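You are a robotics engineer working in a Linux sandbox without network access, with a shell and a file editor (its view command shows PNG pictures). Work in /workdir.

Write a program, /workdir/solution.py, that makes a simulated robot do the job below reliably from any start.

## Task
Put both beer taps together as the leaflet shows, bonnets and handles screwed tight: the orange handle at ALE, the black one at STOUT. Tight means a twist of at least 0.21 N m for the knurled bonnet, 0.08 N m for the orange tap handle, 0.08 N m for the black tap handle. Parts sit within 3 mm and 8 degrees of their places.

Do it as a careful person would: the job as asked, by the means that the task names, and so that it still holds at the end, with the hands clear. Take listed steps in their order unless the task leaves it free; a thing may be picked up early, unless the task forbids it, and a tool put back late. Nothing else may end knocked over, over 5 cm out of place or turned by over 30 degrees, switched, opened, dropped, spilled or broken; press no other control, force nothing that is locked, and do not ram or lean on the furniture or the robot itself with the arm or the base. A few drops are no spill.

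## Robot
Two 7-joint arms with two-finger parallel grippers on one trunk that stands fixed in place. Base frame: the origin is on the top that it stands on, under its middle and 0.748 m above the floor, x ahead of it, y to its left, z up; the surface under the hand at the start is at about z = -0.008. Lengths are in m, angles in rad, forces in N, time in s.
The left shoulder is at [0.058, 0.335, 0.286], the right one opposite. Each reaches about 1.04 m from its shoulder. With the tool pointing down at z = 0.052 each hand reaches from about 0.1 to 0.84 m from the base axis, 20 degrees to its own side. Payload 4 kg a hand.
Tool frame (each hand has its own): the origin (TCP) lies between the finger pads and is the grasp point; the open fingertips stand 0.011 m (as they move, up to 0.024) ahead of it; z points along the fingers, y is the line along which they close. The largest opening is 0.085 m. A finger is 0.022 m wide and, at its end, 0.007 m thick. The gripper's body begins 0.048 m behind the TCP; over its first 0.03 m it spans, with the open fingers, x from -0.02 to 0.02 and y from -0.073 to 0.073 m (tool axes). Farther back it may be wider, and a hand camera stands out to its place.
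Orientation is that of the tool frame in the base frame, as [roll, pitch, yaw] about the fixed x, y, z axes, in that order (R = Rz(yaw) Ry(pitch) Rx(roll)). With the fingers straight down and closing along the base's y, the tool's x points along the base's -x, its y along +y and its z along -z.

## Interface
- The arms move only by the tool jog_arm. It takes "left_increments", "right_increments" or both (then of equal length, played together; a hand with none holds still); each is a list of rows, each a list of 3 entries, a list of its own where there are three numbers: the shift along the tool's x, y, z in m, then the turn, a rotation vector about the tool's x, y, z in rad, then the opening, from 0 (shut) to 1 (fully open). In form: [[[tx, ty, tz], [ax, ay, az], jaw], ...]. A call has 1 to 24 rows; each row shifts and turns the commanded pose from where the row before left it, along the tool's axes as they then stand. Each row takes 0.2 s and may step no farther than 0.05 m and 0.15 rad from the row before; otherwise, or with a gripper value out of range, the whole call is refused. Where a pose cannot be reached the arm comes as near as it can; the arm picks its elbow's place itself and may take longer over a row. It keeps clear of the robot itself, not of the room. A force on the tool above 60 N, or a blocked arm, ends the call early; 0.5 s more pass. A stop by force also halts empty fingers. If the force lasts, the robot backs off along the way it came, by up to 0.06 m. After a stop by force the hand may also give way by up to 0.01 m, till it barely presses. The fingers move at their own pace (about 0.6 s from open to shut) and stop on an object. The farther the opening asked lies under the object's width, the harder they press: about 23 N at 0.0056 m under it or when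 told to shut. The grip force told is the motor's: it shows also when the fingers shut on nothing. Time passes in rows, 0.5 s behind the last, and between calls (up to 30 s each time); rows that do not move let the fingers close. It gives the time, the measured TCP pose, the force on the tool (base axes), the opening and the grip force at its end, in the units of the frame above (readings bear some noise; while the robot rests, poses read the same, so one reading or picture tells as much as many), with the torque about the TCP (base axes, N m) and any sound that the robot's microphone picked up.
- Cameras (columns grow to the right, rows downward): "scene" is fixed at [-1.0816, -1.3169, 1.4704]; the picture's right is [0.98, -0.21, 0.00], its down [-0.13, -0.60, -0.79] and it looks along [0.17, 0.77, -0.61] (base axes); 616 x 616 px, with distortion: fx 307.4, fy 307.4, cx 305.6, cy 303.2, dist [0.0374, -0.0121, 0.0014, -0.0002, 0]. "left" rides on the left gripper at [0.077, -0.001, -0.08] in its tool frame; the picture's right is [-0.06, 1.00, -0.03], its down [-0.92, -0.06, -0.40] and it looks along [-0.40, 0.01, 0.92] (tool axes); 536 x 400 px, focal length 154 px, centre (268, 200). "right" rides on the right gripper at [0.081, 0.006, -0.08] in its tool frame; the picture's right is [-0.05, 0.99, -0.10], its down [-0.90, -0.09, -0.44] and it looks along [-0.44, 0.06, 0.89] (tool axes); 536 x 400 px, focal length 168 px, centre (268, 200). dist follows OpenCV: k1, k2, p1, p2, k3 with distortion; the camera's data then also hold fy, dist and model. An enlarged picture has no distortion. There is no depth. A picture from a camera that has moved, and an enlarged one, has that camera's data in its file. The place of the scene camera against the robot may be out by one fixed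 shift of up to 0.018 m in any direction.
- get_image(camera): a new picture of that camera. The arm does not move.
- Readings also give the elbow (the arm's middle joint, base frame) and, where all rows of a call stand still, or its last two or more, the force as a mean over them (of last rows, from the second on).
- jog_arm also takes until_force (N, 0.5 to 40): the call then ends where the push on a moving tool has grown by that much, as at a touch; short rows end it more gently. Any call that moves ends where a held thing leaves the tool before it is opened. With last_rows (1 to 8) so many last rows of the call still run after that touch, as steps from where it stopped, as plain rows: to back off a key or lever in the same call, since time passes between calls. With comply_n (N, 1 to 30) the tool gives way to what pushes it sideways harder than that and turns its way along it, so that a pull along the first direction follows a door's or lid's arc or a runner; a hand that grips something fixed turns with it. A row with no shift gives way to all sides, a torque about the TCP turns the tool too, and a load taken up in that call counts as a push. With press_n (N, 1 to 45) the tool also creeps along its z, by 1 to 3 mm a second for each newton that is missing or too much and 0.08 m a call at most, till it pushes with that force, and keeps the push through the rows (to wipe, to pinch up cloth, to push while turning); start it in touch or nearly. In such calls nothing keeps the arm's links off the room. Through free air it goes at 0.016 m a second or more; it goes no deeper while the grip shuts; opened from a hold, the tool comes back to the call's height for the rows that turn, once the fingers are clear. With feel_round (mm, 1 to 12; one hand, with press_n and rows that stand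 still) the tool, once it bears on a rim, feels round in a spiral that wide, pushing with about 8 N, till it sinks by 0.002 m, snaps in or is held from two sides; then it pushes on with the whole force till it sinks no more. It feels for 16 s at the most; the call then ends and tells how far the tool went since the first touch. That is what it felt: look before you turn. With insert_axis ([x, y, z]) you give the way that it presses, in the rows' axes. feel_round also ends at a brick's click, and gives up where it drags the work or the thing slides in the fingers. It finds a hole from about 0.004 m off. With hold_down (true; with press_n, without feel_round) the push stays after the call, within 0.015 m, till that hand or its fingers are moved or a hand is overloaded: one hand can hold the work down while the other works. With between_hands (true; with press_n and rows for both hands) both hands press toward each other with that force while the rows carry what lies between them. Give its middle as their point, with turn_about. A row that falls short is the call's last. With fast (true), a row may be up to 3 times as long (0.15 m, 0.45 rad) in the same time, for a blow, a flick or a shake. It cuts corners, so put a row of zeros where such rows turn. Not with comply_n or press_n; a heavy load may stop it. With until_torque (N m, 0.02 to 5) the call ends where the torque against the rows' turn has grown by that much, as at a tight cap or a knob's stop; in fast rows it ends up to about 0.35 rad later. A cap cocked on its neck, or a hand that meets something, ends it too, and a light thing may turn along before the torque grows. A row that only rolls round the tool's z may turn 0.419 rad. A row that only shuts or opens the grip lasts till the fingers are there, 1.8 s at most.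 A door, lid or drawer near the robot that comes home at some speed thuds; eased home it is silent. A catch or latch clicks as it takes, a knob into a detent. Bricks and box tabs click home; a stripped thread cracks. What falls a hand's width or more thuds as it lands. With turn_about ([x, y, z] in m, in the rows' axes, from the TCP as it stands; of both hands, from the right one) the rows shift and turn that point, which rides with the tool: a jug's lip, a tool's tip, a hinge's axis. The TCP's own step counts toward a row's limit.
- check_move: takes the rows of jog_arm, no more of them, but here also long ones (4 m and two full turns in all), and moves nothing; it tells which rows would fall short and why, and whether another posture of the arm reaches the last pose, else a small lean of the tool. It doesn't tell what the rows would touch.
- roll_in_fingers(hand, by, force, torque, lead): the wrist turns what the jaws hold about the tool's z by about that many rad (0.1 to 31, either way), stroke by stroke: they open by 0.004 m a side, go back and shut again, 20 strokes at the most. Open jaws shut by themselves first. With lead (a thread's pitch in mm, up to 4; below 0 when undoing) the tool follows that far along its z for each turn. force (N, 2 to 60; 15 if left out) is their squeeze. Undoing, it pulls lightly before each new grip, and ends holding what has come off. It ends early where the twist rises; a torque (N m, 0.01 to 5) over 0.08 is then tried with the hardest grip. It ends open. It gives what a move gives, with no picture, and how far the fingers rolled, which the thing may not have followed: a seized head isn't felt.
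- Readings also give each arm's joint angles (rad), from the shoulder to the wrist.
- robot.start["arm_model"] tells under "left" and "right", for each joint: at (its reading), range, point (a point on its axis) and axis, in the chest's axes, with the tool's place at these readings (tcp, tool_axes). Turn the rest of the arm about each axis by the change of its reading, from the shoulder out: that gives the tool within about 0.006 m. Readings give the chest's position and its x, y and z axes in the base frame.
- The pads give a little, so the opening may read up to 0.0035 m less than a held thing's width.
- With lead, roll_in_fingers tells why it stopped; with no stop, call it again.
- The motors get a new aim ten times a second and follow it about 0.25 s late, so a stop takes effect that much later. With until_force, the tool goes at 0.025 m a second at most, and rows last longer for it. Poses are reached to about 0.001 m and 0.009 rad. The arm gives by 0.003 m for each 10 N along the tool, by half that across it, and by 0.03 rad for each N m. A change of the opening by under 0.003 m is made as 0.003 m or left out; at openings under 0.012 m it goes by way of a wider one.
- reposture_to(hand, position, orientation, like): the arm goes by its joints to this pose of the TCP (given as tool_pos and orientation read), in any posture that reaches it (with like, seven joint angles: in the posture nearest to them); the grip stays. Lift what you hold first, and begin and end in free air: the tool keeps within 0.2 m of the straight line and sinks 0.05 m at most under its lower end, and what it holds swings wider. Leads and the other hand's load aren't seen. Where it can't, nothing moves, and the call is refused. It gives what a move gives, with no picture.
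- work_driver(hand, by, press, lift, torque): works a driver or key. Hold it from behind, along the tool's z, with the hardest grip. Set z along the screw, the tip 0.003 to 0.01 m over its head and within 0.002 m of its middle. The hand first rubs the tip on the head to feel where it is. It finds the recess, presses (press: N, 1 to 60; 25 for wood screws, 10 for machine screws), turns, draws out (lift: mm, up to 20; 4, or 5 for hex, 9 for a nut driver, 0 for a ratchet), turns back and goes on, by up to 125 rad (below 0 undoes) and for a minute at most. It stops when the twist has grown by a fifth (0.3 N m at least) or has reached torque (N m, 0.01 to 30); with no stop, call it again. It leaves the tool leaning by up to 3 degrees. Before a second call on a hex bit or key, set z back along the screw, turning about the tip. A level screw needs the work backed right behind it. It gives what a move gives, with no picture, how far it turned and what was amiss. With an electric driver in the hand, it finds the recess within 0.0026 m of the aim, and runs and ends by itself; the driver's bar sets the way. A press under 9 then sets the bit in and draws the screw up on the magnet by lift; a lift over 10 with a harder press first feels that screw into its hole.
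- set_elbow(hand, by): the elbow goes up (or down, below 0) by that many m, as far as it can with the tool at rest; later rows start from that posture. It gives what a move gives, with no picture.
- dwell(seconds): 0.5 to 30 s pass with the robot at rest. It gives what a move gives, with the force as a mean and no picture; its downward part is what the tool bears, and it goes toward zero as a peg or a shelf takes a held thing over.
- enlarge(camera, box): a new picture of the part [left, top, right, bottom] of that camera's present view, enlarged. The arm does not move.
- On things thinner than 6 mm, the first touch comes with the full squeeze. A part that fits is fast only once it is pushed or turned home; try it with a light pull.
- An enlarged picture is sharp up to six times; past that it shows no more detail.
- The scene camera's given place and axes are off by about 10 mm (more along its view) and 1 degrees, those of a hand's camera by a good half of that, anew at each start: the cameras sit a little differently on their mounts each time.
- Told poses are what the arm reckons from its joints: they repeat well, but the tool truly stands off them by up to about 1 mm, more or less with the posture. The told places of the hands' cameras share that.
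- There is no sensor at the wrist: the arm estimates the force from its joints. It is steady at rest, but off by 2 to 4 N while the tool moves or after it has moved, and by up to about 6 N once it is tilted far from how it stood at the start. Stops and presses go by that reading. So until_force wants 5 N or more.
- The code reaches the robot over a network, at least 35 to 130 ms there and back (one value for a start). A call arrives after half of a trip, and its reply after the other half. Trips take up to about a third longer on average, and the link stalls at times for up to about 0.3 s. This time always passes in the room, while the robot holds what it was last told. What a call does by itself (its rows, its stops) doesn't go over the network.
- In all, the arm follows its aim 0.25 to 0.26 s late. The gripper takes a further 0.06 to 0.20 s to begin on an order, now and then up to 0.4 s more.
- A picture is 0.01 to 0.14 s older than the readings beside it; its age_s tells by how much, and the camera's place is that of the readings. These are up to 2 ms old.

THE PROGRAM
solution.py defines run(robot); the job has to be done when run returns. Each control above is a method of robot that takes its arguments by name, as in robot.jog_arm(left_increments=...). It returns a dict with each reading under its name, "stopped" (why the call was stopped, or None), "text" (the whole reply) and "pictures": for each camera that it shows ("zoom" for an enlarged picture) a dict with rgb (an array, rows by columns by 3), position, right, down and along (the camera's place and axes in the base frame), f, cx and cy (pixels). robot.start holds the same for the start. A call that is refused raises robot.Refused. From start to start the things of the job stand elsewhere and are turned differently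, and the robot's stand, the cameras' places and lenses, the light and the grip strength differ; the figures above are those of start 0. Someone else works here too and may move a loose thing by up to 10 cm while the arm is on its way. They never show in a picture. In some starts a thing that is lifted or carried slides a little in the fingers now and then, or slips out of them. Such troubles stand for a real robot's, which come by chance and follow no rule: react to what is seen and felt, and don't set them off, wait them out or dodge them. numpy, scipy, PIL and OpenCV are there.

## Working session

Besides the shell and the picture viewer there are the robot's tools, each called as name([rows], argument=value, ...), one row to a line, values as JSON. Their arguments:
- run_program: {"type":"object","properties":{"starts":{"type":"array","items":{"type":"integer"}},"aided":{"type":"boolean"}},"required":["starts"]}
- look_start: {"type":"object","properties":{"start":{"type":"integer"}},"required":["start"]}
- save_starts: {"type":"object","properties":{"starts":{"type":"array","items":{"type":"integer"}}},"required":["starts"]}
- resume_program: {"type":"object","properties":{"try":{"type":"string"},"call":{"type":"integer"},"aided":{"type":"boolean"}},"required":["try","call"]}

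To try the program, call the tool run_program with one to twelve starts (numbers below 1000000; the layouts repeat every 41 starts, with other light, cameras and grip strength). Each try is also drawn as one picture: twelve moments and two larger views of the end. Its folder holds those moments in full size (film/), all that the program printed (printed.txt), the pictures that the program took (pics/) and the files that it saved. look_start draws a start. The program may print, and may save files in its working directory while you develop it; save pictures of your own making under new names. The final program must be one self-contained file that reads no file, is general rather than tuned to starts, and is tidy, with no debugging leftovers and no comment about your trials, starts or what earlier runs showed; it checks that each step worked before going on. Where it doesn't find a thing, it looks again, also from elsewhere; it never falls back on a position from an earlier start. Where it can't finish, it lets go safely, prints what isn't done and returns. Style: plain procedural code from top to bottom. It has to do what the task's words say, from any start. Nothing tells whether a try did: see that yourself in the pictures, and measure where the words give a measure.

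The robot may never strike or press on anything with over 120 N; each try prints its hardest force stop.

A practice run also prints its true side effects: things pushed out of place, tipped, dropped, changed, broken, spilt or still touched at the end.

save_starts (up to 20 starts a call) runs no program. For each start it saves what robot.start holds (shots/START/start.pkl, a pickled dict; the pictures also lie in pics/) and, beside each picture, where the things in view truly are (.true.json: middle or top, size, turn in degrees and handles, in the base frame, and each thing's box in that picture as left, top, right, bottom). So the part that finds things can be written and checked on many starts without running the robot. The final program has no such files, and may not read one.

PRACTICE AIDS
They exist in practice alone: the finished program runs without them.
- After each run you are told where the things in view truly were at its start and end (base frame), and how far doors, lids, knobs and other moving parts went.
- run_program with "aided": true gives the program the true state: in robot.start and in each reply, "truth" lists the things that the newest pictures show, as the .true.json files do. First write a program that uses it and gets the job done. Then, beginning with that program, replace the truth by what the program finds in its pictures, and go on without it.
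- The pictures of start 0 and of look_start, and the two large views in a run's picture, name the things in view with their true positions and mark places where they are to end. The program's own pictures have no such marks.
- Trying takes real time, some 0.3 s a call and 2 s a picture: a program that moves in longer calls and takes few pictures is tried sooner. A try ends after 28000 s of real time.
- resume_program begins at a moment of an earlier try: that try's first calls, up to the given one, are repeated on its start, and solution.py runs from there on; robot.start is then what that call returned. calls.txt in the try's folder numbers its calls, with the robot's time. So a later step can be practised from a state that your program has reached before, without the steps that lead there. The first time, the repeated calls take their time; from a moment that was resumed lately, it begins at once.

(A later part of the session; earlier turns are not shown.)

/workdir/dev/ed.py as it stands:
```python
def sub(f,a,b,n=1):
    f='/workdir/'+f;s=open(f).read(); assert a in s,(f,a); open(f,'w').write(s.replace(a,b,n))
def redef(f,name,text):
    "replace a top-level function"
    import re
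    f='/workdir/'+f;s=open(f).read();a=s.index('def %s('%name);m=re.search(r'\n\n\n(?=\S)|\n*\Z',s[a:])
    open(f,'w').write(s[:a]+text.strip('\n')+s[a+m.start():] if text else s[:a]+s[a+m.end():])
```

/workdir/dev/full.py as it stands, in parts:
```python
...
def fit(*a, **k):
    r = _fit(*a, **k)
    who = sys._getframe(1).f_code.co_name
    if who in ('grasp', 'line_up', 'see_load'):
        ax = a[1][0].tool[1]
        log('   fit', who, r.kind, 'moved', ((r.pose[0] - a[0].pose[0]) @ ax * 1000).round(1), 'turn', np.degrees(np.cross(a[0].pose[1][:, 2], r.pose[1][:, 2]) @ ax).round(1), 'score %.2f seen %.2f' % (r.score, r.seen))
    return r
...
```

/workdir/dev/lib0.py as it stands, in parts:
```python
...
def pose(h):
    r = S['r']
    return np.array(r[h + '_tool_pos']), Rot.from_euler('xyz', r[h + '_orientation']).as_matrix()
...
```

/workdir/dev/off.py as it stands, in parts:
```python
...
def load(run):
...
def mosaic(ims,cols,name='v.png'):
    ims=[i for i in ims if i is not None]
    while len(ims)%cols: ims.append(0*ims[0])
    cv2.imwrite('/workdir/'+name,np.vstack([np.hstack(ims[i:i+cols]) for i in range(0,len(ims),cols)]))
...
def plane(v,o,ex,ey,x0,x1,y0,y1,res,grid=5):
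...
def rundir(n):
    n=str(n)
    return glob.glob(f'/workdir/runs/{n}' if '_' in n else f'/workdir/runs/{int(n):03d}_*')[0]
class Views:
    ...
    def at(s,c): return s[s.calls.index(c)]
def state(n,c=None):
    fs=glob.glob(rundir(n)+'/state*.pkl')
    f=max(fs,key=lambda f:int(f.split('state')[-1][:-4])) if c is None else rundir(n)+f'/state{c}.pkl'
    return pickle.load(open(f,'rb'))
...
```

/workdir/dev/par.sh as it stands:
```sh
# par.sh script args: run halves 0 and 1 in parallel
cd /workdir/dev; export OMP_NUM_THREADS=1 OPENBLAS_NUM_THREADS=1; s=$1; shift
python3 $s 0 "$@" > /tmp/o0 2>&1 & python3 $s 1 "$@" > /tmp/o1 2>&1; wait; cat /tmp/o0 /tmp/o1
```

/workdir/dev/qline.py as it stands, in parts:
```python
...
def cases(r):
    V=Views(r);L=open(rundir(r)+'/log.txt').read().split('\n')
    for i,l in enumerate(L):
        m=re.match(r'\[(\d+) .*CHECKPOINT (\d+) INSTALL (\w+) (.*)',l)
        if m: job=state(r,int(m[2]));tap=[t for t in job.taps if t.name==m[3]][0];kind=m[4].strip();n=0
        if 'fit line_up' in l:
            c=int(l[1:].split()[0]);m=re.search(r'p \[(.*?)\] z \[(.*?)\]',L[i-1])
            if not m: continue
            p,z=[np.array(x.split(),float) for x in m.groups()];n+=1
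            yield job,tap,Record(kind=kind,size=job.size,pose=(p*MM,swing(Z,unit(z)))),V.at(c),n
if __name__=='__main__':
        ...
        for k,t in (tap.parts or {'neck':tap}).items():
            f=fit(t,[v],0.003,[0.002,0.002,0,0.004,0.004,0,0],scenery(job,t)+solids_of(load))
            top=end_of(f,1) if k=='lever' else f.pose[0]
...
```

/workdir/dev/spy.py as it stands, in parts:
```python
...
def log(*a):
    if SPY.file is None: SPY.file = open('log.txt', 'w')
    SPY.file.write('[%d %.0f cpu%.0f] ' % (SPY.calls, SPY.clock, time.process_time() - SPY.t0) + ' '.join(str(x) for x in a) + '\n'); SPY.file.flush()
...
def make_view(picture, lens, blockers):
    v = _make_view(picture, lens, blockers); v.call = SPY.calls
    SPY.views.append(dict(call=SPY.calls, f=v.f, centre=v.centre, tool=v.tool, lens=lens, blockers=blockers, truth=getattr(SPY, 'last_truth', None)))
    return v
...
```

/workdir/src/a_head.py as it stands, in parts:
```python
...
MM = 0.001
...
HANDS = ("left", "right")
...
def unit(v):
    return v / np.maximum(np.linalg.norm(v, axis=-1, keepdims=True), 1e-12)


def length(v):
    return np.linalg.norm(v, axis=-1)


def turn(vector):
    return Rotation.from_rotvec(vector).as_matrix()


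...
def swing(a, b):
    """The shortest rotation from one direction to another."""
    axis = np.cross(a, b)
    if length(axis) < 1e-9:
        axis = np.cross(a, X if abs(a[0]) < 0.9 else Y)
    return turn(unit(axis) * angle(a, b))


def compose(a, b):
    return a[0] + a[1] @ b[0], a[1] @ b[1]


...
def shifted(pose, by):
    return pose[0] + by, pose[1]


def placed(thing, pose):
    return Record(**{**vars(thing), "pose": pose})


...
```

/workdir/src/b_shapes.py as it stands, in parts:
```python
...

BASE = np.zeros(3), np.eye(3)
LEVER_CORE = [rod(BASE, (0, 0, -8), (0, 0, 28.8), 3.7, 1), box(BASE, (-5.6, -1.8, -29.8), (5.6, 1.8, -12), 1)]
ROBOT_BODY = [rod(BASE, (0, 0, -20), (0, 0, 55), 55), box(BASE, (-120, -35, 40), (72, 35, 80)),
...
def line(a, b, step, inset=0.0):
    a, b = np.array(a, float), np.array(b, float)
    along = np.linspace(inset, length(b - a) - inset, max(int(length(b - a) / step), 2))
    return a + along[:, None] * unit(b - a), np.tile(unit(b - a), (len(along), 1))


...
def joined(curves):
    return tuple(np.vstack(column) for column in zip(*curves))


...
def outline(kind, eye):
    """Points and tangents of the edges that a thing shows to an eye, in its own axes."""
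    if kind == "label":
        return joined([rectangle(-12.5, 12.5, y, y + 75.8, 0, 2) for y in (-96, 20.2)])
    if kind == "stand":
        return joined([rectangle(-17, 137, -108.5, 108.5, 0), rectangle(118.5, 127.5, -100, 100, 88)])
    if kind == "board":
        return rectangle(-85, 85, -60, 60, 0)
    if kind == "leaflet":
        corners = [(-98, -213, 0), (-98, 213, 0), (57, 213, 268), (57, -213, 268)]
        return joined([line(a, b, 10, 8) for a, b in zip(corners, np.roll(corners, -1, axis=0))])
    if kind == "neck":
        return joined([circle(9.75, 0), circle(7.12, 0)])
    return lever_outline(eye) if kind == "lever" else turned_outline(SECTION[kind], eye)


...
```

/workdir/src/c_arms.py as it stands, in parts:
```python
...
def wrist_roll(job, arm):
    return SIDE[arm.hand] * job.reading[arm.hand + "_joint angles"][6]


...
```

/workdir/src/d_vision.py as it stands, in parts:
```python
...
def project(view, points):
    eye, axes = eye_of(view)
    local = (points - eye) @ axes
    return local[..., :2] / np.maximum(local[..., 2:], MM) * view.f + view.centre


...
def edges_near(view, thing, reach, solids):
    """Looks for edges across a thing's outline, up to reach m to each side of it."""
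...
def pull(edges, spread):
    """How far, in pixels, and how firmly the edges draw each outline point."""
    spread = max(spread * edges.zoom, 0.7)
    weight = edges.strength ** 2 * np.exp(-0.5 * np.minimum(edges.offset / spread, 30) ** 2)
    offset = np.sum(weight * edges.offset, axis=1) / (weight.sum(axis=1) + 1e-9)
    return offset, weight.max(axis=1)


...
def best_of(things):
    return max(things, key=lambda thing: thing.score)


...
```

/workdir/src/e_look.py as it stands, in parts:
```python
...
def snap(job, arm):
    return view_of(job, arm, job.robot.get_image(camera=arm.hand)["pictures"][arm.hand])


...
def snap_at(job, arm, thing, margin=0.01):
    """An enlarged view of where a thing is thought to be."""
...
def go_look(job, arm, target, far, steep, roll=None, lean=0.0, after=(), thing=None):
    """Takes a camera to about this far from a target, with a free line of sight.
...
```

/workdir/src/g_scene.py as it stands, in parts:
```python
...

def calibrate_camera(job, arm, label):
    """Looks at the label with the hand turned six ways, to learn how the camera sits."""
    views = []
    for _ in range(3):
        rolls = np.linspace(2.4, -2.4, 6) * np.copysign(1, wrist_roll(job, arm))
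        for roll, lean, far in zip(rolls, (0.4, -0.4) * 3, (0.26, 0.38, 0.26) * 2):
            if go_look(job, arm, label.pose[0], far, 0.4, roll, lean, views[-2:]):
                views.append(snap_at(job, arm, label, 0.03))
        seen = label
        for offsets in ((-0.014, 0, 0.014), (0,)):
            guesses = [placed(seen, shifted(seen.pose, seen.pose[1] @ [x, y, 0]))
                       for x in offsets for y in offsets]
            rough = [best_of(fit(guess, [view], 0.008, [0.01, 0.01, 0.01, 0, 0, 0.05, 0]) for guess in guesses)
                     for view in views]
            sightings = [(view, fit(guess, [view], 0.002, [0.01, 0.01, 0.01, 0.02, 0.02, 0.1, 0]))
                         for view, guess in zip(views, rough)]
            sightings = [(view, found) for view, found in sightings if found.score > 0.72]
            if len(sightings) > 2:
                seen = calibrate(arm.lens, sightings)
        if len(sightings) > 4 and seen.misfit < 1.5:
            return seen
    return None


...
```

View /workdir/v.png

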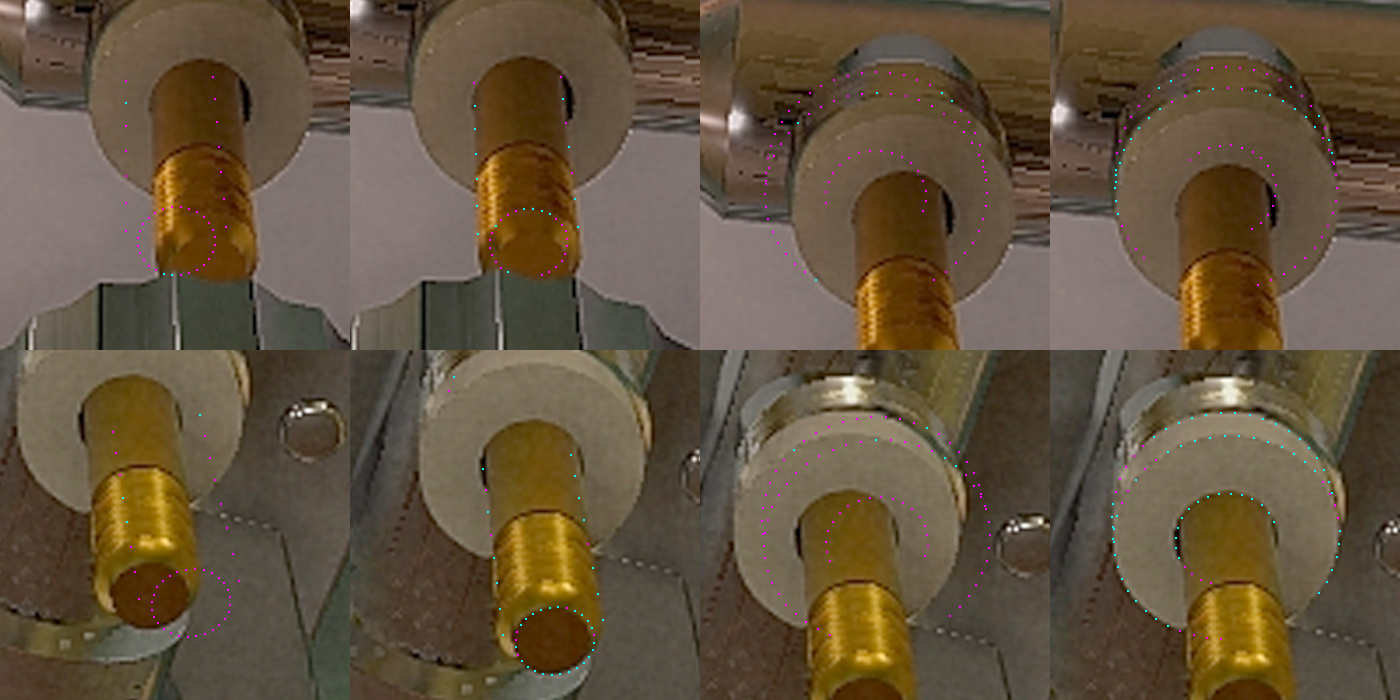

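```bash
cd /workdir/dev; cat > q1.py <<'E'
from off import *
import re
for d in sorted(glob.glob('/workdir/runs/02[789]_*')+glob.glob('/workdir/runs/039_*')):
    L=open(d+'/log.txt').read()
    o=''
    for h in HANDS:
        y=[float(m.split()[1]) for m in re.findall(r"> line_up %s .*?True \(.?<(?:washer|bonnet|collar) p \[(.*?)\]"%h,L)]
        r=[float(m) for m in re.findall(r"> see_on_tap %s \w+ (?:lever|washer) .*rise (\S+)"%h,L)]
        o+=' %s y %.1f rise %.1f'%(h[0],np.median(y) if y else np.nan,np.mean(r) if r else np.nan)
    print(d.split('start')[-1],o,end=' | ')
ims=[]
for r in ('039_start12','039_start13'):
  for h in HANDS:
    im=cv2.imread('/workdir/runs/%s/pics/000_%s.png'%(r,h))
    if im is None: im=cv2.imread('/workdir/shots/%s/pics/000_%s.png'%(r[9:],h))
    ims.append(cv2.resize((255*(im[190:350,150:390]/255.)**.6).astype(np.uint8),None,fx=3,fy=3,interpolation=cv2.INTER_CUBIC))
mosaic(ims,2)
E
python3 q1.py
```

```text
1  l y nan rise nan r y nan rise nan | 2  l y nan rise nan r y nan rise nan | 29  l y nan rise nan r y nan rise nan | 30  l y nan rise nan r y nan rise nan | 39  l y nan rise nan r y nan rise nan | 8  l y nan rise nan r y nan rise nan | 131  l y nan rise nan r y nan rise nan | 162  l y nan rise nan r y nan rise nan | 43  l y nan rise nan r y nan rise nan | 44  l y nan rise nan r y nan rise nan | 60  l y nan rise nan r y nan rise nan | 61  l y nan rise nan r y nan rise nan | 73  l y nan rise nan r y nan rise nan | 78  l y nan rise nan r y nan rise nan | 45  l y nan rise nan r y nan rise nan | 46  l y nan rise nan r y nan rise nan | 47  l y nan rise nan r y nan rise nan | 48  l y nan rise nan r y nan rise nan | 63  l y nan rise nan r y nan rise nan | 77  l y nan rise nan r y nan rise nan | 10  l y nan rise nan r y nan rise nan | 11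  l y nan rise nan r y nan rise nan | 12  l y nan rise nan r y nan rise nan | 13  l y nan rise nan r y nan rise nan | 14  l y nan rise nan r y nan rise nan | 15  l y nan rise nan r y nan rise nan | 16  l y nan rise nan r y nan rise nan | 4  l y nan rise nan r y nan rise nan | 5  l y nan rise nan r y nan rise nan | 6  l y nan rise nan r y nan rise nan | 7  l y nan rise nan r y nan rise nan | 9  l y nan rise nan r y nan rise nan | 
```

View /workdir/v.png

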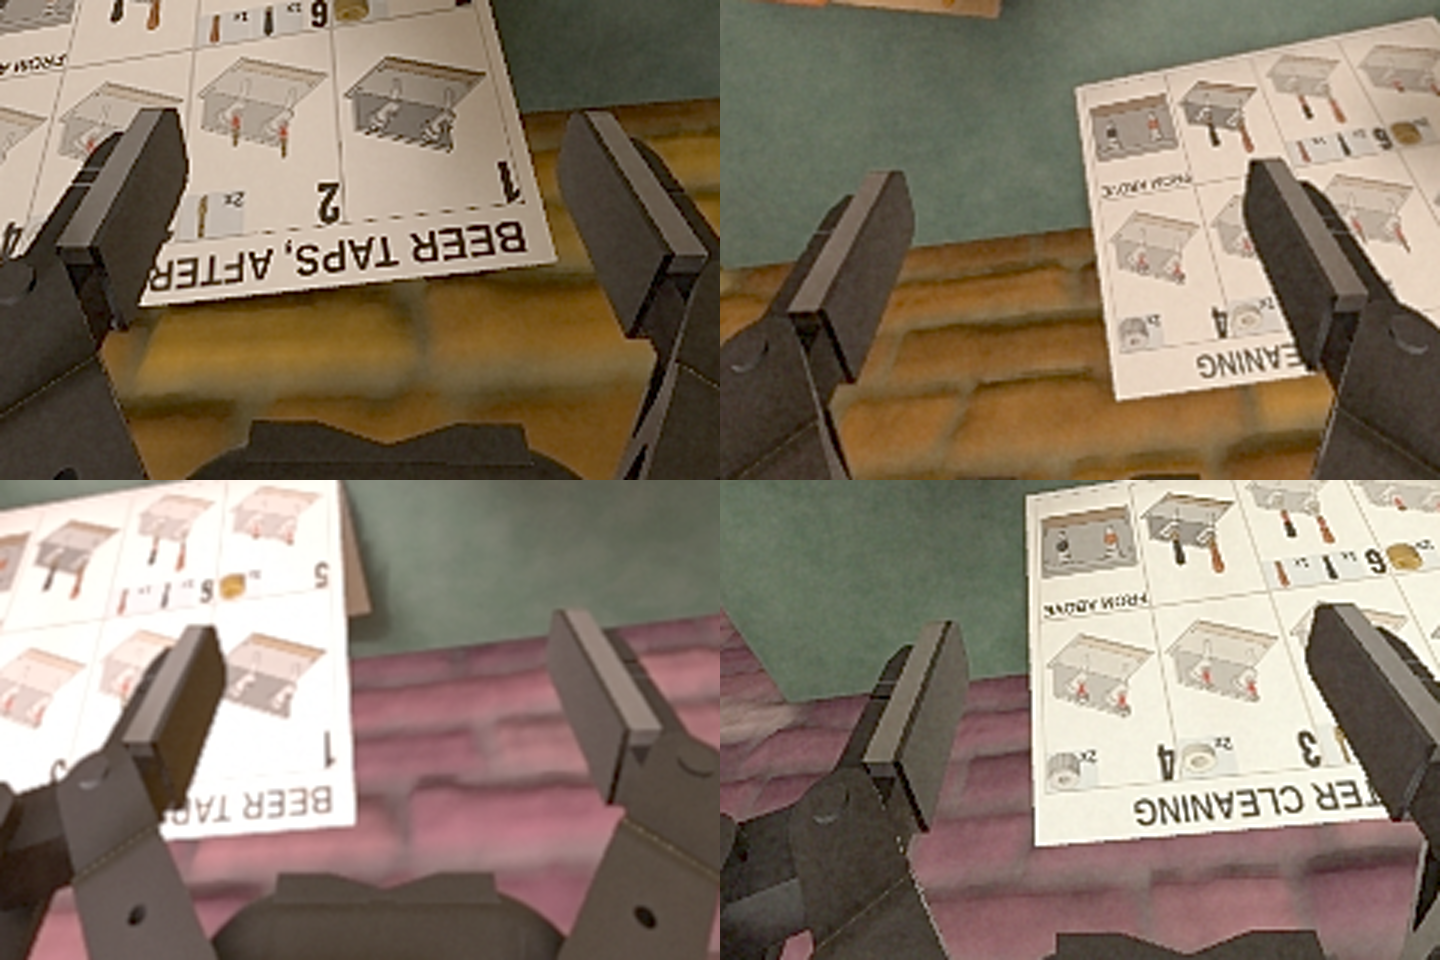

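```bash
cd /workdir/dev; grep -m2 "line_up" ../runs/039_start13/log.txt | cut -c1-250; cat > qfing.py <<'E'
from off import *
import re
def fviews():
  for d in sorted(glob.glob('/workdir/runs/02[789]_*')+glob.glob('/workdir/runs/039_*')):
    r=os.path.basename(d);job=state(r);L=open(d+'/log.txt').read()
    for h,arm in job.arms.items():
        j=json.load(open(d+'/pics/000_%s.json'%h));eye=arm.lens.told
        v=make_view(dict(rgb=cv2.imread(d+'/pics/000_%s.png'%h)[...,::-1].copy(),f=j['f'],cx=j['cx'],cy=j['cy'],position=eye[0],right=eye[1][:,0],down=eye[1][:,1],along=eye[1][:,2]),arm.lens,[])
        y=[float(m.split()[1]) for m in re.findall(r"> line_up +%s .*?True \(.?<(?:washer|bonnet|collar) p \[(.*?)\]"%h,L)]
        ri=[float(m) for m in re.findall(r"> see_on_tap +%s \w+ (?:lever|washer) .*rise (\S+)"%h,L)]
        v.run,v.hand,v.y,v.rise=r,h,np.median(y) if y else np.nan,np.mean(ri) if ri else np.nan
        yield v
if __name__=='__main__':
    V=list(fviews());ims=[]
    for s in (1,-1):
        ims.append(np.mean([plane(v,11*MM*X,s*Y,Z,35,58,-32,18,0.06) for v in V],0).astype(np.uint8))
    for s in (1,-1):
        ims.append(np.mean([plane(v,s*42.6*MM*Y,X,Z,-16,16,-32,18,0.06) for v in V],0).astype(np.uint8))
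    cv2.imwrite('/workdir/v.png',np.hstack(ims))
E
python3 qfing.py
```

```text
[128 186 cpu37]    fit line_up neck moved [ 0.2 -1.1 -0. ] turn [-0.  -0.1 -0. ] score 0.62 seen 1.00
[129 189 cpu37] > line_up  right ALE [0. 0. 0.] -> True ('<lever p [ 0.7 -1.4 28.1] z [-0.004  0.017 -1.   ] yaw 6.7 size 0.939 score 0.73 seen 0.8>', 'rise 27.5')
```

View /workdir/v.png

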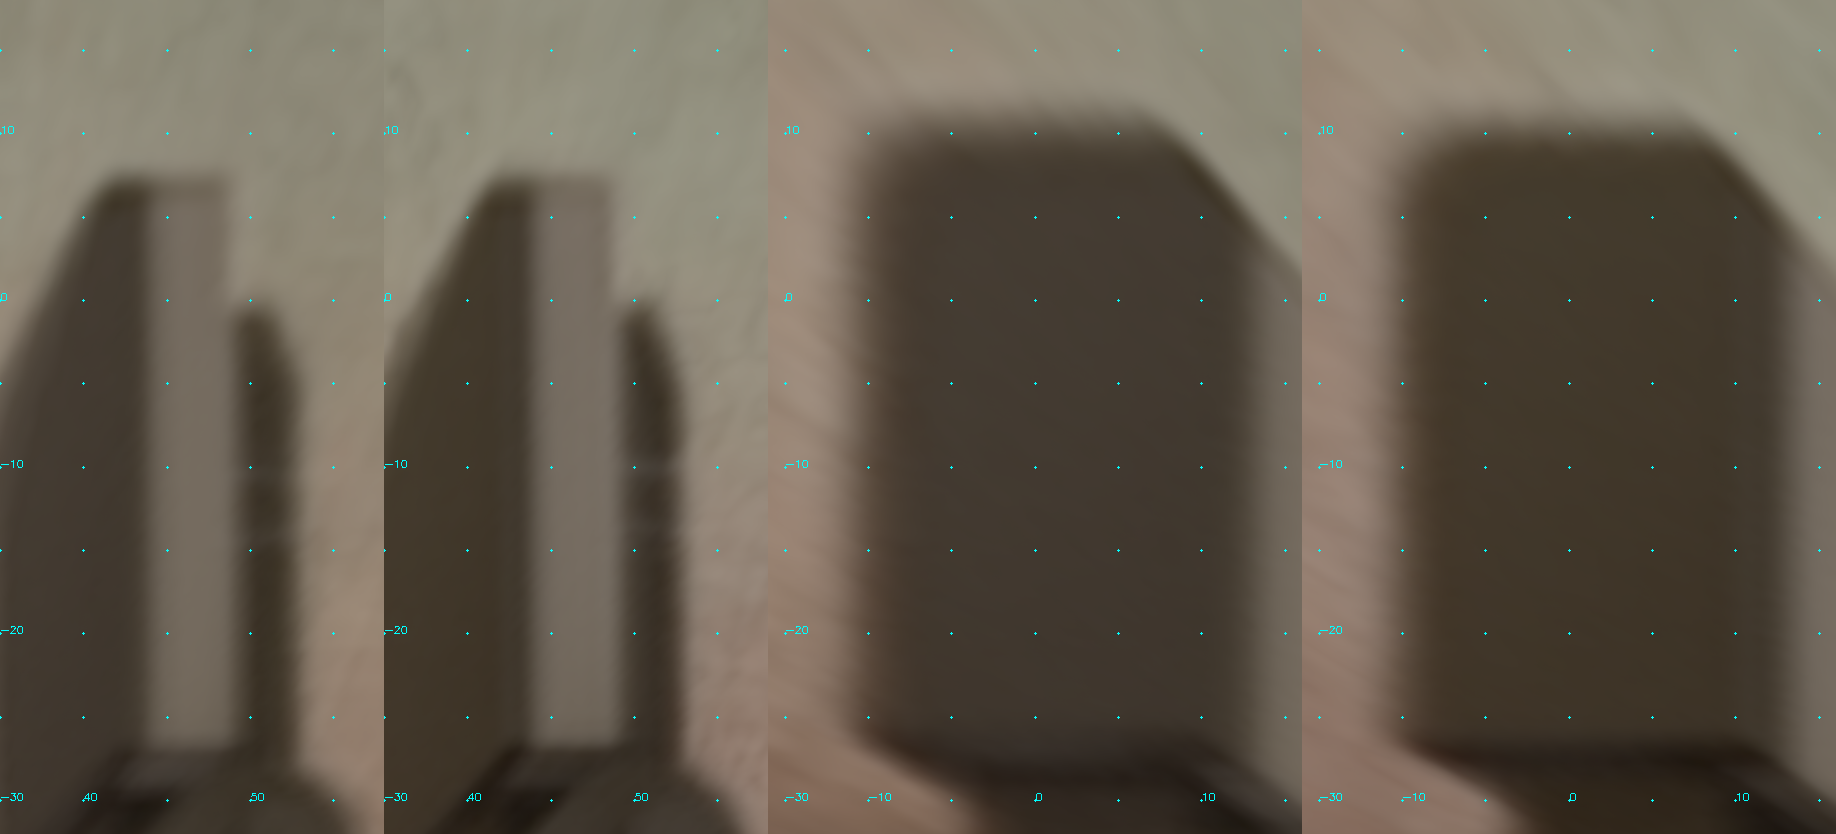

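```bash
cd /workdir/dev; cat > e.py <<'E'
from ed import *
sub('src/b_shapes.py','''    if kind == "neck":
''','''    if kind == "fingers":
        return joined([line(*np.multiply(ends, (1, side, 1)), 1, 0.8) for ends in PAD_EDGES for side in (1, -1)])
    if kind == "neck":
''')
sub('src/b_shapes.py','''BASE = np.zeros(3), np.eye(3)
''','''# The edges that a finger's pad shows to its own camera when the hand is wide open, in tool axes.
PAD_EDGES = [((11, 43.8, -26), (11, 43.8, 6)), ((11, 49.1, -26), (11, 49.1, -2)),
             ((11, 43.8, -26.8), (11, 49.1, -26.8)), ((11, 42, 7.3), (11, 48.7, 7.3)),
             ((-6, 42.6, 10.8), (6, 42.6, 10.8)), ((-10.5, 42.6, -25), (-10.5, 42.6, 6))]

BASE = np.zeros(3), np.eye(3)
''')
E
python3 e.py; cat > q1.py <<'E'
from qfing import *
T=[];res=[]
for v in fviews():
    f=best_of(fit(Record(kind='fingers',size=MM,pose=(np.array([x,y,0])*MM,np.eye(3))),[v],0.003,[.003,.003,.003,0,0,0,0]) for x in (-2,0,2) for y in (-2,0,2))
    T.append([*f.pose[0]*1000,f.score,v.y,v.rise]);e=edges_near(v,f,0.001,[]);o,w=pull(e,0.0005);res.append(np.where(w>.1,o/e.zoom*1000,np.nan))
    if length(f.pose[0])>1.2*MM or f.score<.6: print(v.run,v.hand,np.round(T[-1],2))
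T=np.array(T);print(np.nanmean(T,0),np.nanstd(T,0),np.percentile(T[:,3],[0,10,50]))
ok=~np.isnan(T).any(1);print(np.corrcoef(T[ok].T).round(2));print('y resid',np.nanstd(T[:,1]-T[:,4]))
r=np.nanmedian(res,0);k=0
for ends in PAD_EDGES:
    n=len(line(*ends,1,.8)[0])
    print([(r[k+j*n:k+j*n+n//2].mean().round(2),r[k+j*n+n//2:k+j*n+n].mean().round(2)) for j in (0,1)].__repr__().replace('np.float64',''));k+=2*n
E
python3 q1.py
```

```text
027_start1 left [ 0.74  0.85 -0.63  0.78  0.7   0.1 ]
027_start2 left [ 1.38  0.97 -0.79  0.79  1.1    nan]
027_start29 right [ 1.16 -0.22 -0.46  0.79  0.1   0.  ]
027_start30 left [ 1.29  0.16 -0.75  0.79  0.4   0.9 ]
027_start39 left [ 1.17 -0.54  1.1   0.81 -0.55 -1.23]
027_start8 left [ 1.14  1.22 -1.18  0.8    nan  1.1 ]
027_start8 right [-2.4   0.1   1.68  0.76   nan   nan]
028_start43 left [ 0.78  0.55 -0.81  0.79  0.1    nan]
028_start43 right [ 1.75 -0.26  0.01  0.84 -0.3  -0.12]
028_start44 left [ 1.19  0.44 -0.14  0.77  0.3   0.88]
028_start60 left [ 0.77  0.68 -0.98  0.78  0.7   1.07]
028_start61 left [ 1.33  0.68 -0.44  0.83  0.7   0.05]
028_start78 left [ 1.62 -0.36  0.68  0.8  -0.4  -1.  ]
029_start45 right [ 1.   -0.98 -0.28  0.82 -0.8   0.3 ]
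029_start63 right [ 1.22 -1.51 -1.07  0.79 -1.4   1.03]
039_start13 right [ 1.04 -2.25 -1.    0.74 -2.1   0.4 ]
039_start14 left [ 1.12  1.4  -0.62  0.77  0.8   0.73]
039_start15 right [ 0.58 -1.2  -0.77  0.79 -0.9   0.6 ]
039_start4 left [ 0.91  1.15 -0.52  0.79  0.7  -0.23]
039_start6 right [ 1.33 -0.74 -1.02  0.83 -0.2   0.55]
039_start9 left [ 0.15  0.88 -0.82  0.81  0.8   0.2 ]
[ 0.493  -0.0586 -0.1736  0.7939 -0.0286  0.1548] [0.6417 0.6482 0.5784 0.0295 0.5594 0.592 ] [0.7261 0.757  0.7943]
[[ 1.   -0.01 -0.19 -0.03 -0.07  0.05]
 [-0.01  1.    0.03 -0.03  0.95 -0.02]
 [-0.19  0.03  1.   -0.03  0.02 -0.65]
 [-0.03 -0.03 -0.03  1.    0.05 -0.05]
 [-0.07  0.95  0.02  0.05  1.   -0.05]
 [ 0.05 -0.02 -0.65 -0.05 -0.05  1.  ]]
y resid 0.22414799065589022
[((-0.03), (0.0)), ((0.01), (-0.03))]
[((0.0), (-0.01)), ((-0.02), (-0.01))]
[((0.06), (0.02)), ((-0.05), (-0.0))]
[((-0.17), (-0.05)), ((0.18), (0.12))]
[((-0.11), (-0.11)), ((0.07), (0.08))]
[((0.25), (0.14)), ((-0.26), (-0.18))]
```

```bash
cd /workdir/dev; cat > e.py <<'E'
from ed import *
sub('src/b_shapes.py','''PAD_EDGES = [((11, 43.8, -26), (11, 43.8, 6)), ((11, 49.1, -26), (11, 49.1, -2)),
             ((11, 43.8, -26.8), (11, 49.1, -26.8)), ((11, 42, 7.3), (11, 48.7, 7.3)),
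             ((-6, 42.6, 10.8), (6, 42.6, 10.8)), ((-10.5, 42.6, -25), (-10.5, 42.6, 6))]
''','''PAD_EDGES = [((11.5, 43.8, -26), (11.5, 43.8, 6)), ((11.5, 49.1, -26), (11.5, 49.1, -2)),
             ((11.5, 43.8, -27), (11.5, 49.1, -27)), ((11.5, 42, 7.1), (11.5, 48.7, 7.1)),
             ((-5.5, 42.6, 10.6), (6.5, 42.6, 10.6)), ((-10, 42.6, -25), (-10, 42.6, 6))]
''')
redef('src/d_vision.py','calibrate','''def sighting(view, thing):
    """Where two marks on the label, or on the fingers, show in a view."""
    marks = np.array([(0, 58, 0), (0, -58, 0)] if thing.kind == "label" else [(11, 46, -10), (11, -46, -10)])
    pixels = project(view, thing.pose[0] + marks @ thing.pose[1].T * thing.size)
    return Record(view=view, thing=thing, pixels=pixels)


def calibrate(lens, sightings):
    """Corrects a camera's place on its hand from sightings. Gives the label as that hand sees it."""
    first = sightings[0].thing
    doubt = np.array([5 * MM] * 3 + [0.01] * 3 + [0.02] * 3 + [0.1, 0.05])

    def apply(unknown):
        change = unknown * doubt
        lens.pose = compose(lens.told, (change[:3], turn(change[3:6])))
        heading = np.arctan2(first.pose[1][1, 0], first.pose[1][0, 0]) + change[9]
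        return Record(kind="label", pose=(first.pose[0] + change[6:9], turn(heading * Z)),
                      size=first.size * (1 + change[10]))

    def misfit(unknown):
        label, gaps = apply(unknown), []
        for seen in sightings:
            thing = label if seen.thing.kind == "label" else placed(seen.thing, seen.view.tool)
            gaps.append((sighting(seen.view, thing).pixels - seen.pixels).ravel() / seen.view.f / 0.002)
        return np.concatenate(gaps + [0.5 * unknown])

    best = least_squares(misfit, np.zeros(11), method="lm")
    label, misfits = apply(best.x), np.abs(best.fun[:-11]).reshape(len(sightings), -1).mean(axis=1)
    label.misfit = misfits.max()
    if label.misfit > 1 and len(sightings) > 5:
        return calibrate(lens, [seen for k, seen in enumerate(sightings) if k != misfits.argmax()])
    return label
''')
sub('src/d_vision.py','''def sighting(''','''def fit_about(thing, step, *how):
    """The best fit that starts where a thing is thought to be, or a step to any side of it."""
    return best_of(fit(placed(thing, shifted(thing.pose, thing.pose[1] @ [x, y, 0])), *how)
                   for x, y in product({0, step, -step}, repeat=2))


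def sighting(''')
redef('src/g_scene.py','calibrate_camera','''def calibrate_from(lens, label, views, whole):
    """Calibrates a camera from views of the label and one of the open fingers. Gives the label if that works."""
    for step in (0.014, 0):
        rough = [fit_about(label, step, [view], 0.008, [0.01, 0.01, 0.01, 0, 0, 0.05, 0]) for view in views]
        sightings = [sighting(view, fit(guess, [view], 0.002, [0.01, 0.01, 0.01, 0.02, 0.02, 0.1, 0]))
                     for view, guess in zip(views, rough)]
        sightings = [seen for seen in sightings if seen.thing.score > 0.72]
        if len(sightings) < (3 if step else 5):
            return None
        fingers = fit_about(Record(kind="fingers", size=MM, pose=whole.tool), 2 * MM,
                            [whole], 0.003, [0.003, 0.003, 0.003, 0, 0, 0, 0])
        label = calibrate(lens, sightings + [sighting(whole, fingers)] * int(fingers.score > 0.66))
    return label if label.misfit < 1.5 else None


def calibrate_camera(job, arm, label):
    """Looks at the label with the hand turned six ways, to learn how the camera sits."""
    views = []
    for _ in range(3):
        rolls = np.linspace(2.4, -2.4, 6) * np.copysign(1, wrist_roll(job, arm))
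        for roll, lean, far in zip(rolls, (0.4, -0.4) * 3, (0.26, 0.38, 0.26) * 2):
            if go_look(job, arm, label.pose[0], far, 0.4, roll, lean, views[-2:]):
                views.append(snap_at(job, arm, label, 0.03))
        seen = calibrate_from(arm.lens, label, views, snap(job, arm))
        if seen:
            return seen
    return None
''')
E
python3 e.py; cat > qcal.py <<'E'
from qfing import *
out=[];F=list(fviews())
for k in range(int(sys.argv[1]),len(F)//2,2):
    r=F[2*k].run;V=Views(r);job=state(r);L=open(rundir(r)+'/log.txt').read()
    ends=[int(c) for c in re.findall(r'\[(\d+) [^\]]*\] > calibrate_camera',L)]
    old=[np.array(m.split(),float) for m in re.findall(r'> calibrate_camera.*?p \[(.*?)\]',L)]
    labs=[];o=''
    for v,e in zip(F[2*k:2*k+2],ends):
        views=[V.at(c) for c in [c for c in V.calls if c<=e][-6:]]
        lens=views[0].lens;v.lens=lens;was=lens.pose;lens.pose=lens.told
        lab=calibrate_from(lens,Record(kind='label',pose=job.stand.pose,size=job.size),views,v);labs.append(lab)
        f=fit_about(Record(kind='fingers',size=MM,pose=v.tool),.002,[v],0.003,[.003,.003,.003,0,0,0,0])
        o+=' mis %.2f fing %s'%(lab.misfit,(f.pose[0]*1000).round(1))
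    d=1000*(labs[0].pose[0]-labs[1].pose[0]);out.append([*(old[0]-old[1]),*d,100*(labs[0].size/labs[1].size-1),labs[0].misfit,labs[1].misfit])
    if length(d)>1.8 or max(l.misfit for l in labs)>.8: print(r,old[0]-old[1],d.round(1),o)
out=np.array(out);print(out.mean(0).round(2),out.std(0).round(2))
E
sh par.sh qcal.py
```

```text
029_start45 [0.2 1.  0.9] [0.3 0.9 1.2]  mis 0.83 fing [-0.1 -0.2  0. ] mis 0.52 fing [-0.   0.1 -0. ]
029_start47 [0.  0.3 1.5] [-0.   0.4  2.3]  mis 0.51 fing [-0.   0.1  0. ] mis 0.37 fing [ 0.  0. -0.]
029_start63 [-0.2  0.  -1.7] [-0.4  0.1 -1.5]  mis 0.48 fing [ 0.  -0.1 -0. ] mis 0.97 fing [0.1 0.1 0.1]
039_start12 [ 1.9 -1.5 -0.1] [ 1.9 -1.5 -0.2]  mis 0.75 fing [-0.  -0.1 -0.1] mis 0.42 fing [-0.1 -0.   0.1]
[-0.01 -0.05  0.21 -0.05 -0.04  0.05 -0.02  0.52  0.47] [0.7  0.75 0.78 0.72 0.76 0.86 0.36 0.17 0.18]
027_start8 [ 0.2 -0.1 -1.5] [-0.3  0.2 -1.8]  mis 0.72 fing [-0.  -0.2 -0. ] mis 0.85 fing [-0.  -0.1  0.1]
028_start162 [ 0.1 -0.4  2.8] [ 0.  -0.4  1.5]  mis 0.84 fing [-0.   0.   0.1] mis 0.57 fing [-0.1  0.   0.1]
039_start13 [ 1.1  1.  -0.1] [0.6 1.1 0.2]  mis 0.36 fing [-0.1  0.   0. ] mis 0.95 fing [0.1 0.2 0.3]
[ 0.13  0.19  0.16  0.1   0.22  0.18 -0.02  0.49  0.54] [0.54 0.55 1.   0.5  0.53 0.8  0.31 0.17 0.2 ]
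```

```bash
cd /workdir/dev; python3 - <<'E'
from ed import *
sub('dev/qline.py','''m=re.search(r'p \\[(.*?)\\] z \\[(.*?)\\]',L[i-1])''','''m=re.search(r'p \\[(.*?)\\] z \\[(.*?)\\]',([x for x in L[i:i+12] if '> line_up' in x]+[''])[0])''')
sub('dev/qline.py','''            yield job,tap,Record(kind=kind,size=job.size,pose=(p*MM,swing(Z,unit(z)))),V.at(c),n''','''            v=V.at(c)
            if n<3: yield job,tap,Record(kind=kind,size=job.size,pose=compose(v.tool,(p*MM,swing(Z,unit(z))))),v,n''')
sub('dev/qline.py','f=fit(t,[v],0.003,','f=fit_about(t,0.002,[v],0.002,')
E
sh par.sh qline.py 027 028 029 039; cat > q1.py <<'E'
import pickle,numpy as np
np.set_printoptions(precision=2,suppress=True,linewidth=170)
O=pickle.load(open('/tmp/ql0.pkl','rb'))+pickle.load(open('/tmp/ql1.pkl','rb'))
for kind in ('lever','washer','bonnet','collar','handle'):
    o=[x for x in O if kind in x[2]]
    print(kind,len(o),'tries',np.bincount([x[3] for x in o]))
    o=[x for x in o if x[3]==1]
    for k in o[0][4]:
        s=np.array([x[4][k][0] for x in o]);p=np.array([x[4][k][2] for x in o])
        if s.max()==0: continue
        print('   ',k,'score',np.percentile(s,[0,3,10,25,50,90]),'pos',p.mean(0),p.std(0), end=' ')
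        if k not in('lever','neck'):
            d=np.array([x[4][k][2]-x[4]['lever'][2] for x in o if x[4][k][0]>.35]);print('vs lever',len(d),d.mean(0),d.std(0),abs(d).max(0),end='')
        print()
for x in O:
    d=x[4]
    if 'washer' in d:
        k='bonnet' if 'bonnet' in d else 'washer'
        if d[k][0]>.3 and abs(d[k][2]-d['lever'][2]).max()>1.1 or d['lever'][0]<.35: print(x[0][4:],x[1],x[2],x[3],' '.join('%s %.2f %s'%(k[:3],v[0],v[2].round(1)) for k,v in x[4].items() if v[0]))
E
python3 q1.py
```

```text
lever 62 tries [ 0 61  1]
    neck score [0.5  0.56 0.6  0.62 0.65 0.7 ] pos [-0.11 -0.25] [0.44 0.5 ] 
washer 58 tries [ 0 56  2]
    lever score [0.43 0.5  0.54 0.56 0.59 0.66] pos [-0.02 -0.16] [0.68 0.59] 
bonnet 54 tries [ 0 52  2]
    lever score [0.37 0.44 0.48 0.54 0.58 0.66] pos [-0.1   0.04] [0.78 0.7 ] 
    washer score [0.   0.   0.   0.58 0.62 0.72] pos [-0.08 -0.01] [0.75 0.75] vs lever 45 [ 0.05 -0.04] [0.55 0.39] [1.3  0.82]
collar 51 tries [ 0 48  3]
    lever score [0.47 0.48 0.51 0.54 0.58 0.64] pos [ 0.   -0.07] [0.7  0.57] 
    washer score [0.   0.   0.   0.   0.   0.06] pos [-0.06 -0.13] [1.12 1.15] /workdir/dev/q1.py:13: RuntimeWarning: Mean of empty slice.
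  d=np.array([x[4][k][2]-x[4]['lever'][2] for x in o if x[4][k][0]>.35]);print('vs lever',len(d),d.mean(0),d.std(0),abs(d).max(0),end='')
numpy/_core/_methods.py:144: RuntimeWarning: invalid value encountered in scalar divide
  ret = ret.dtype.type(ret / rcount)
numpy/_core/_methods.py:222: RuntimeWarning: Degrees of freedom <= 0 for slice
  ret = _var(a, axis=axis, dtype=dtype, out=out, ddof=ddof,
numpy/_core/_methods.py:180: RuntimeWarning: invalid value encountered in divide
  arrmean = um.true_divide(arrmean, div, out=arrmean,
numpy/_core/_methods.py:214: RuntimeWarning: invalid value encountered in scalar divide
  ret = ret.dtype.type(ret / rcount)
Traceback (most recent call last):
  File "/workdir/dev/q1.py", line 13, in <module>
    d=np.array([x[4][k][2]-x[4]['lever'][2] for x in o if x[4][k][0]>.35]);print('vs lever',len(d),d.mean(0),d.std(0),abs(d).max(0),end='')
                                                                                                                      ~~~~~~~~~~^^^
ValueError: zero-size array to reduction operation maximum which has no identity
```

```bash
cd /workdir/dev; sed -i 's/if s.max()==0/if s.max()<.36/; s/for kind in (.lever.,.washer.,.bonnet.,/for kind in (/' q1.py; python3 q1.py
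```

```text
collar 51 tries [ 0 48  3]
    lever score [0.47 0.48 0.51 0.54 0.58 0.64] pos [ 0.   -0.07] [0.7  0.57] 
    bonnet score [0.   0.03 0.47 0.54 0.58 0.61] pos [ 0.07 -0.07] [0.7  0.54] vs lever 44 [ 0.1  -0.02] [0.52 0.25] [1.3  0.51]
handle 55 tries [ 0 46  9]
    lever score [0.29 0.33 0.35 0.38 0.41 0.51] pos [ 0.16 -0.  ] [0.54 0.67] 
    washer score [0.   0.   0.   0.   0.   0.33] pos [0.36 0.01] [1.21 1.07] vs lever 5 [-0.63 -0.07] [1.92 0.24] [3.14 0.38]
    bonnet score [0.4  0.42 0.45 0.47 0.52 0.57] pos [ 0.1  -0.03] [0.56 0.6 ] vs lever 46 [-0.06 -0.03] [0.51 0.35] [1.35 0.84]
    collar score [0.43 0.44 0.48 0.51 0.54 0.62] pos [-0.47  0.15] [0.66 0.65] vs lever 46 [-0.62  0.15] [0.56 0.4 ] [1.73 0.97]
start1 590 black handle 1 lev 0.34 [-0.6  0.4] bon 0.52 [0.3 0.2] col 0.66 [-1.1  0.9]
start29 735 orange handle 1 lev 0.33 [ 0.4 -1.1] was 0.36 [ 3.5 -1.5] bon 0.44 [ 0.3 -1.2] col 0.44 [-0.1 -0.3]
start131 268 bonnet 1 lev 0.62 [-1.4  0. ] was 0.65 [-0.1 -0.3]
start131 516 orange handle 1 lev 0.38 [ 0.7 -1. ] bon 0.40 [ 2.  -1.1] col 0.52 [-0.1 -0.2]
start73 251 bonnet 1 lev 0.58 [-0.7  0. ] was 0.65 [ 0.5 -0.3]
start73 474 orange handle 1 lev 0.35 [-0.7 -0.2] was 0.47 [-2.3  0. ] bon 0.55 [-0.  -0.1] col 0.55 [-1.1  0.5]
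start73 483 orange handle 2 lev 0.32 [ 1.2 -0.9] was 0.49 [-2.  -0.1] bon 0.53 [ 0.1 -0.3] col 0.57 [-0.8  0.2]
start10 480 orange handle 1 lev 0.33 [ 1.3 -0.3] bon 0.61 [ 1.4 -0.5] col 0.56 [ 1.4 -0.2]
start10 608 black handle 1 lev 0.34 [ 0.8 -0.5] was 0.31 [2.7 3.9] bon 0.43 [ 0.3 -0.4] col 0.43 [-0.6 -0.5]
start12 385 bonnet 2 lev 0.25 [0.9 2.5] was 0.42 [0.2 1.3]
start14 380 collar 1 lev 0.67 [-0.6  0.5] bon 0.59 [0.6 0.7]
start162 559 collar 1 lev 0.65 [-0.7 -0.5] bon 0.56 [ 0.6 -0.7]
start11 568 orange handle 1 lev 0.29 [ 0.4 -0.5] bon 0.47 [-0.2 -0.3] col 0.49 [-0.8 -0.2]
start13 405 bonnet 2 lev 0.31 [2.2 0.7] was 0.28 [-0.2  0.4]
start4 529 orange handle 1 lev 0.35 [ 0.6 -0.5] bon 0.56 [-0.1  0. ] col 0.52 [-1.1  0.2]
start9 476 orange handle 2 lev 0.34 [-0.6 -0.3] bon 0.62 [-0.2 -0.5] col 0.56 [-1.2 -0.1]
```

```bash
cd /workdir/dev; cat > scores.py <<'E'
import re,glob,sys,numpy as np,collections
np.set_printoptions(precision=2,suppress=True,linewidth=170)
S=collections.defaultdict(list)
for a in sys.argv[1:]:
  for d in glob.glob('/workdir/runs/%s*'%a):
    for l in open(d+'/log.txt'):
        m=re.search(r'(see_on_tap|fit_load|fit grasp).*?<?(lever|washer|bonnet|collar|handle) (?:p|moved).*?score (\S+)',l)
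        if m: S[m[1],m[2]].append((float(m[3]),d.split('/')[-1][1:].replace('_start','/'),l[1:].split()[0]))
for k in sorted(S):
    s=sorted(S[k]);print(*k,len(s),np.percentile([x[0] for x in s],[10,50]),' '.join('%.2f@%s:%s'%x for x in s[:5]))
E
python3 scores.py 027 028 029 039
```

```text
fit grasp bonnet 127 [0.53 0.64] 0.17@39/7:245 0.19@39/5:320 0.25@27/39:268 0.40@29/77:536 0.40@29/77:576
fit grasp collar 53 [0.7  0.77] 0.18@27/1:352 0.19@28/43:386 0.25@28/60:408 0.68@28/44:394 0.69@28/44:423
fit grasp handle 145 [0.52 0.61] 0.29@27/30:433 0.29@27/39:494 0.31@28/43:456 0.35@27/39:577 0.40@29/63:251
fit grasp lever 76 [0.54 0.67] 0.35@39/12:110 0.37@29/45:193 0.42@28/162:286 0.44@28/162:252 0.51@28/162:298
fit grasp washer 64 [0.82 0.84] 0.79@39/15:279 0.80@27/2:165 0.81@27/29:201 0.81@28/131:176 0.81@28/131:207
fit_load bonnet 106 [0.45 0.65] 0.29@39/13:1047 0.31@39/13:878 0.31@39/13:882 0.32@39/13:886 0.36@29/77:541
fit_load collar 49 [0.65 0.74] 0.62@29/77:695 0.62@39/16:403 0.63@39/16:407 0.65@29/77:661 0.65@29/77:671
fit_load handle 69 [0.54 0.6 ] 0.40@39/6:576 0.50@29/63:256 0.51@39/9:532 0.53@39/9:529 0.54@39/10:608
fit_load lever 75 [0.55 0.68] 0.38@29/45:200 0.44@39/13:128 0.53@29/48:160 0.54@39/13:124 0.55@29/48:164
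fit_load washer 67 [0.64 0.7 ] 0.26@39/13:193 0.63@29/45:292 0.63@29/77:369 0.64@39/13:321 0.64@39/16:181
see_on_tap bonnet 102 [0.61 0.64] 0.58@28/44:313 0.58@29/77:644 0.59@27/29:402 0.59@28/44:288 0.59@28/44:379
see_on_tap collar 48 [0.76 0.8 ] 0.71@27/39:466 0.74@27/29:696 0.75@28/162:598 0.75@28/73:407 0.76@28/131:409
see_on_tap handle 95 [0.54 0.6 ] 0.51@28/131:530 0.51@39/16:483 0.51@39/16:510 0.52@27/29:771 0.52@28/44:583
see_on_tap lever 61 [0.62 0.7 ] 0.48@27/30:130 0.55@27/29:159 0.60@27/1:123 0.60@27/29:125 0.60@27/8:206
see_on_tap washer 56 [0.76 0.8 ] 0.73@27/30:226 0.75@39/10:207 0.76@27/2:185 0.76@27/29:220 0.76@28/44:246
```

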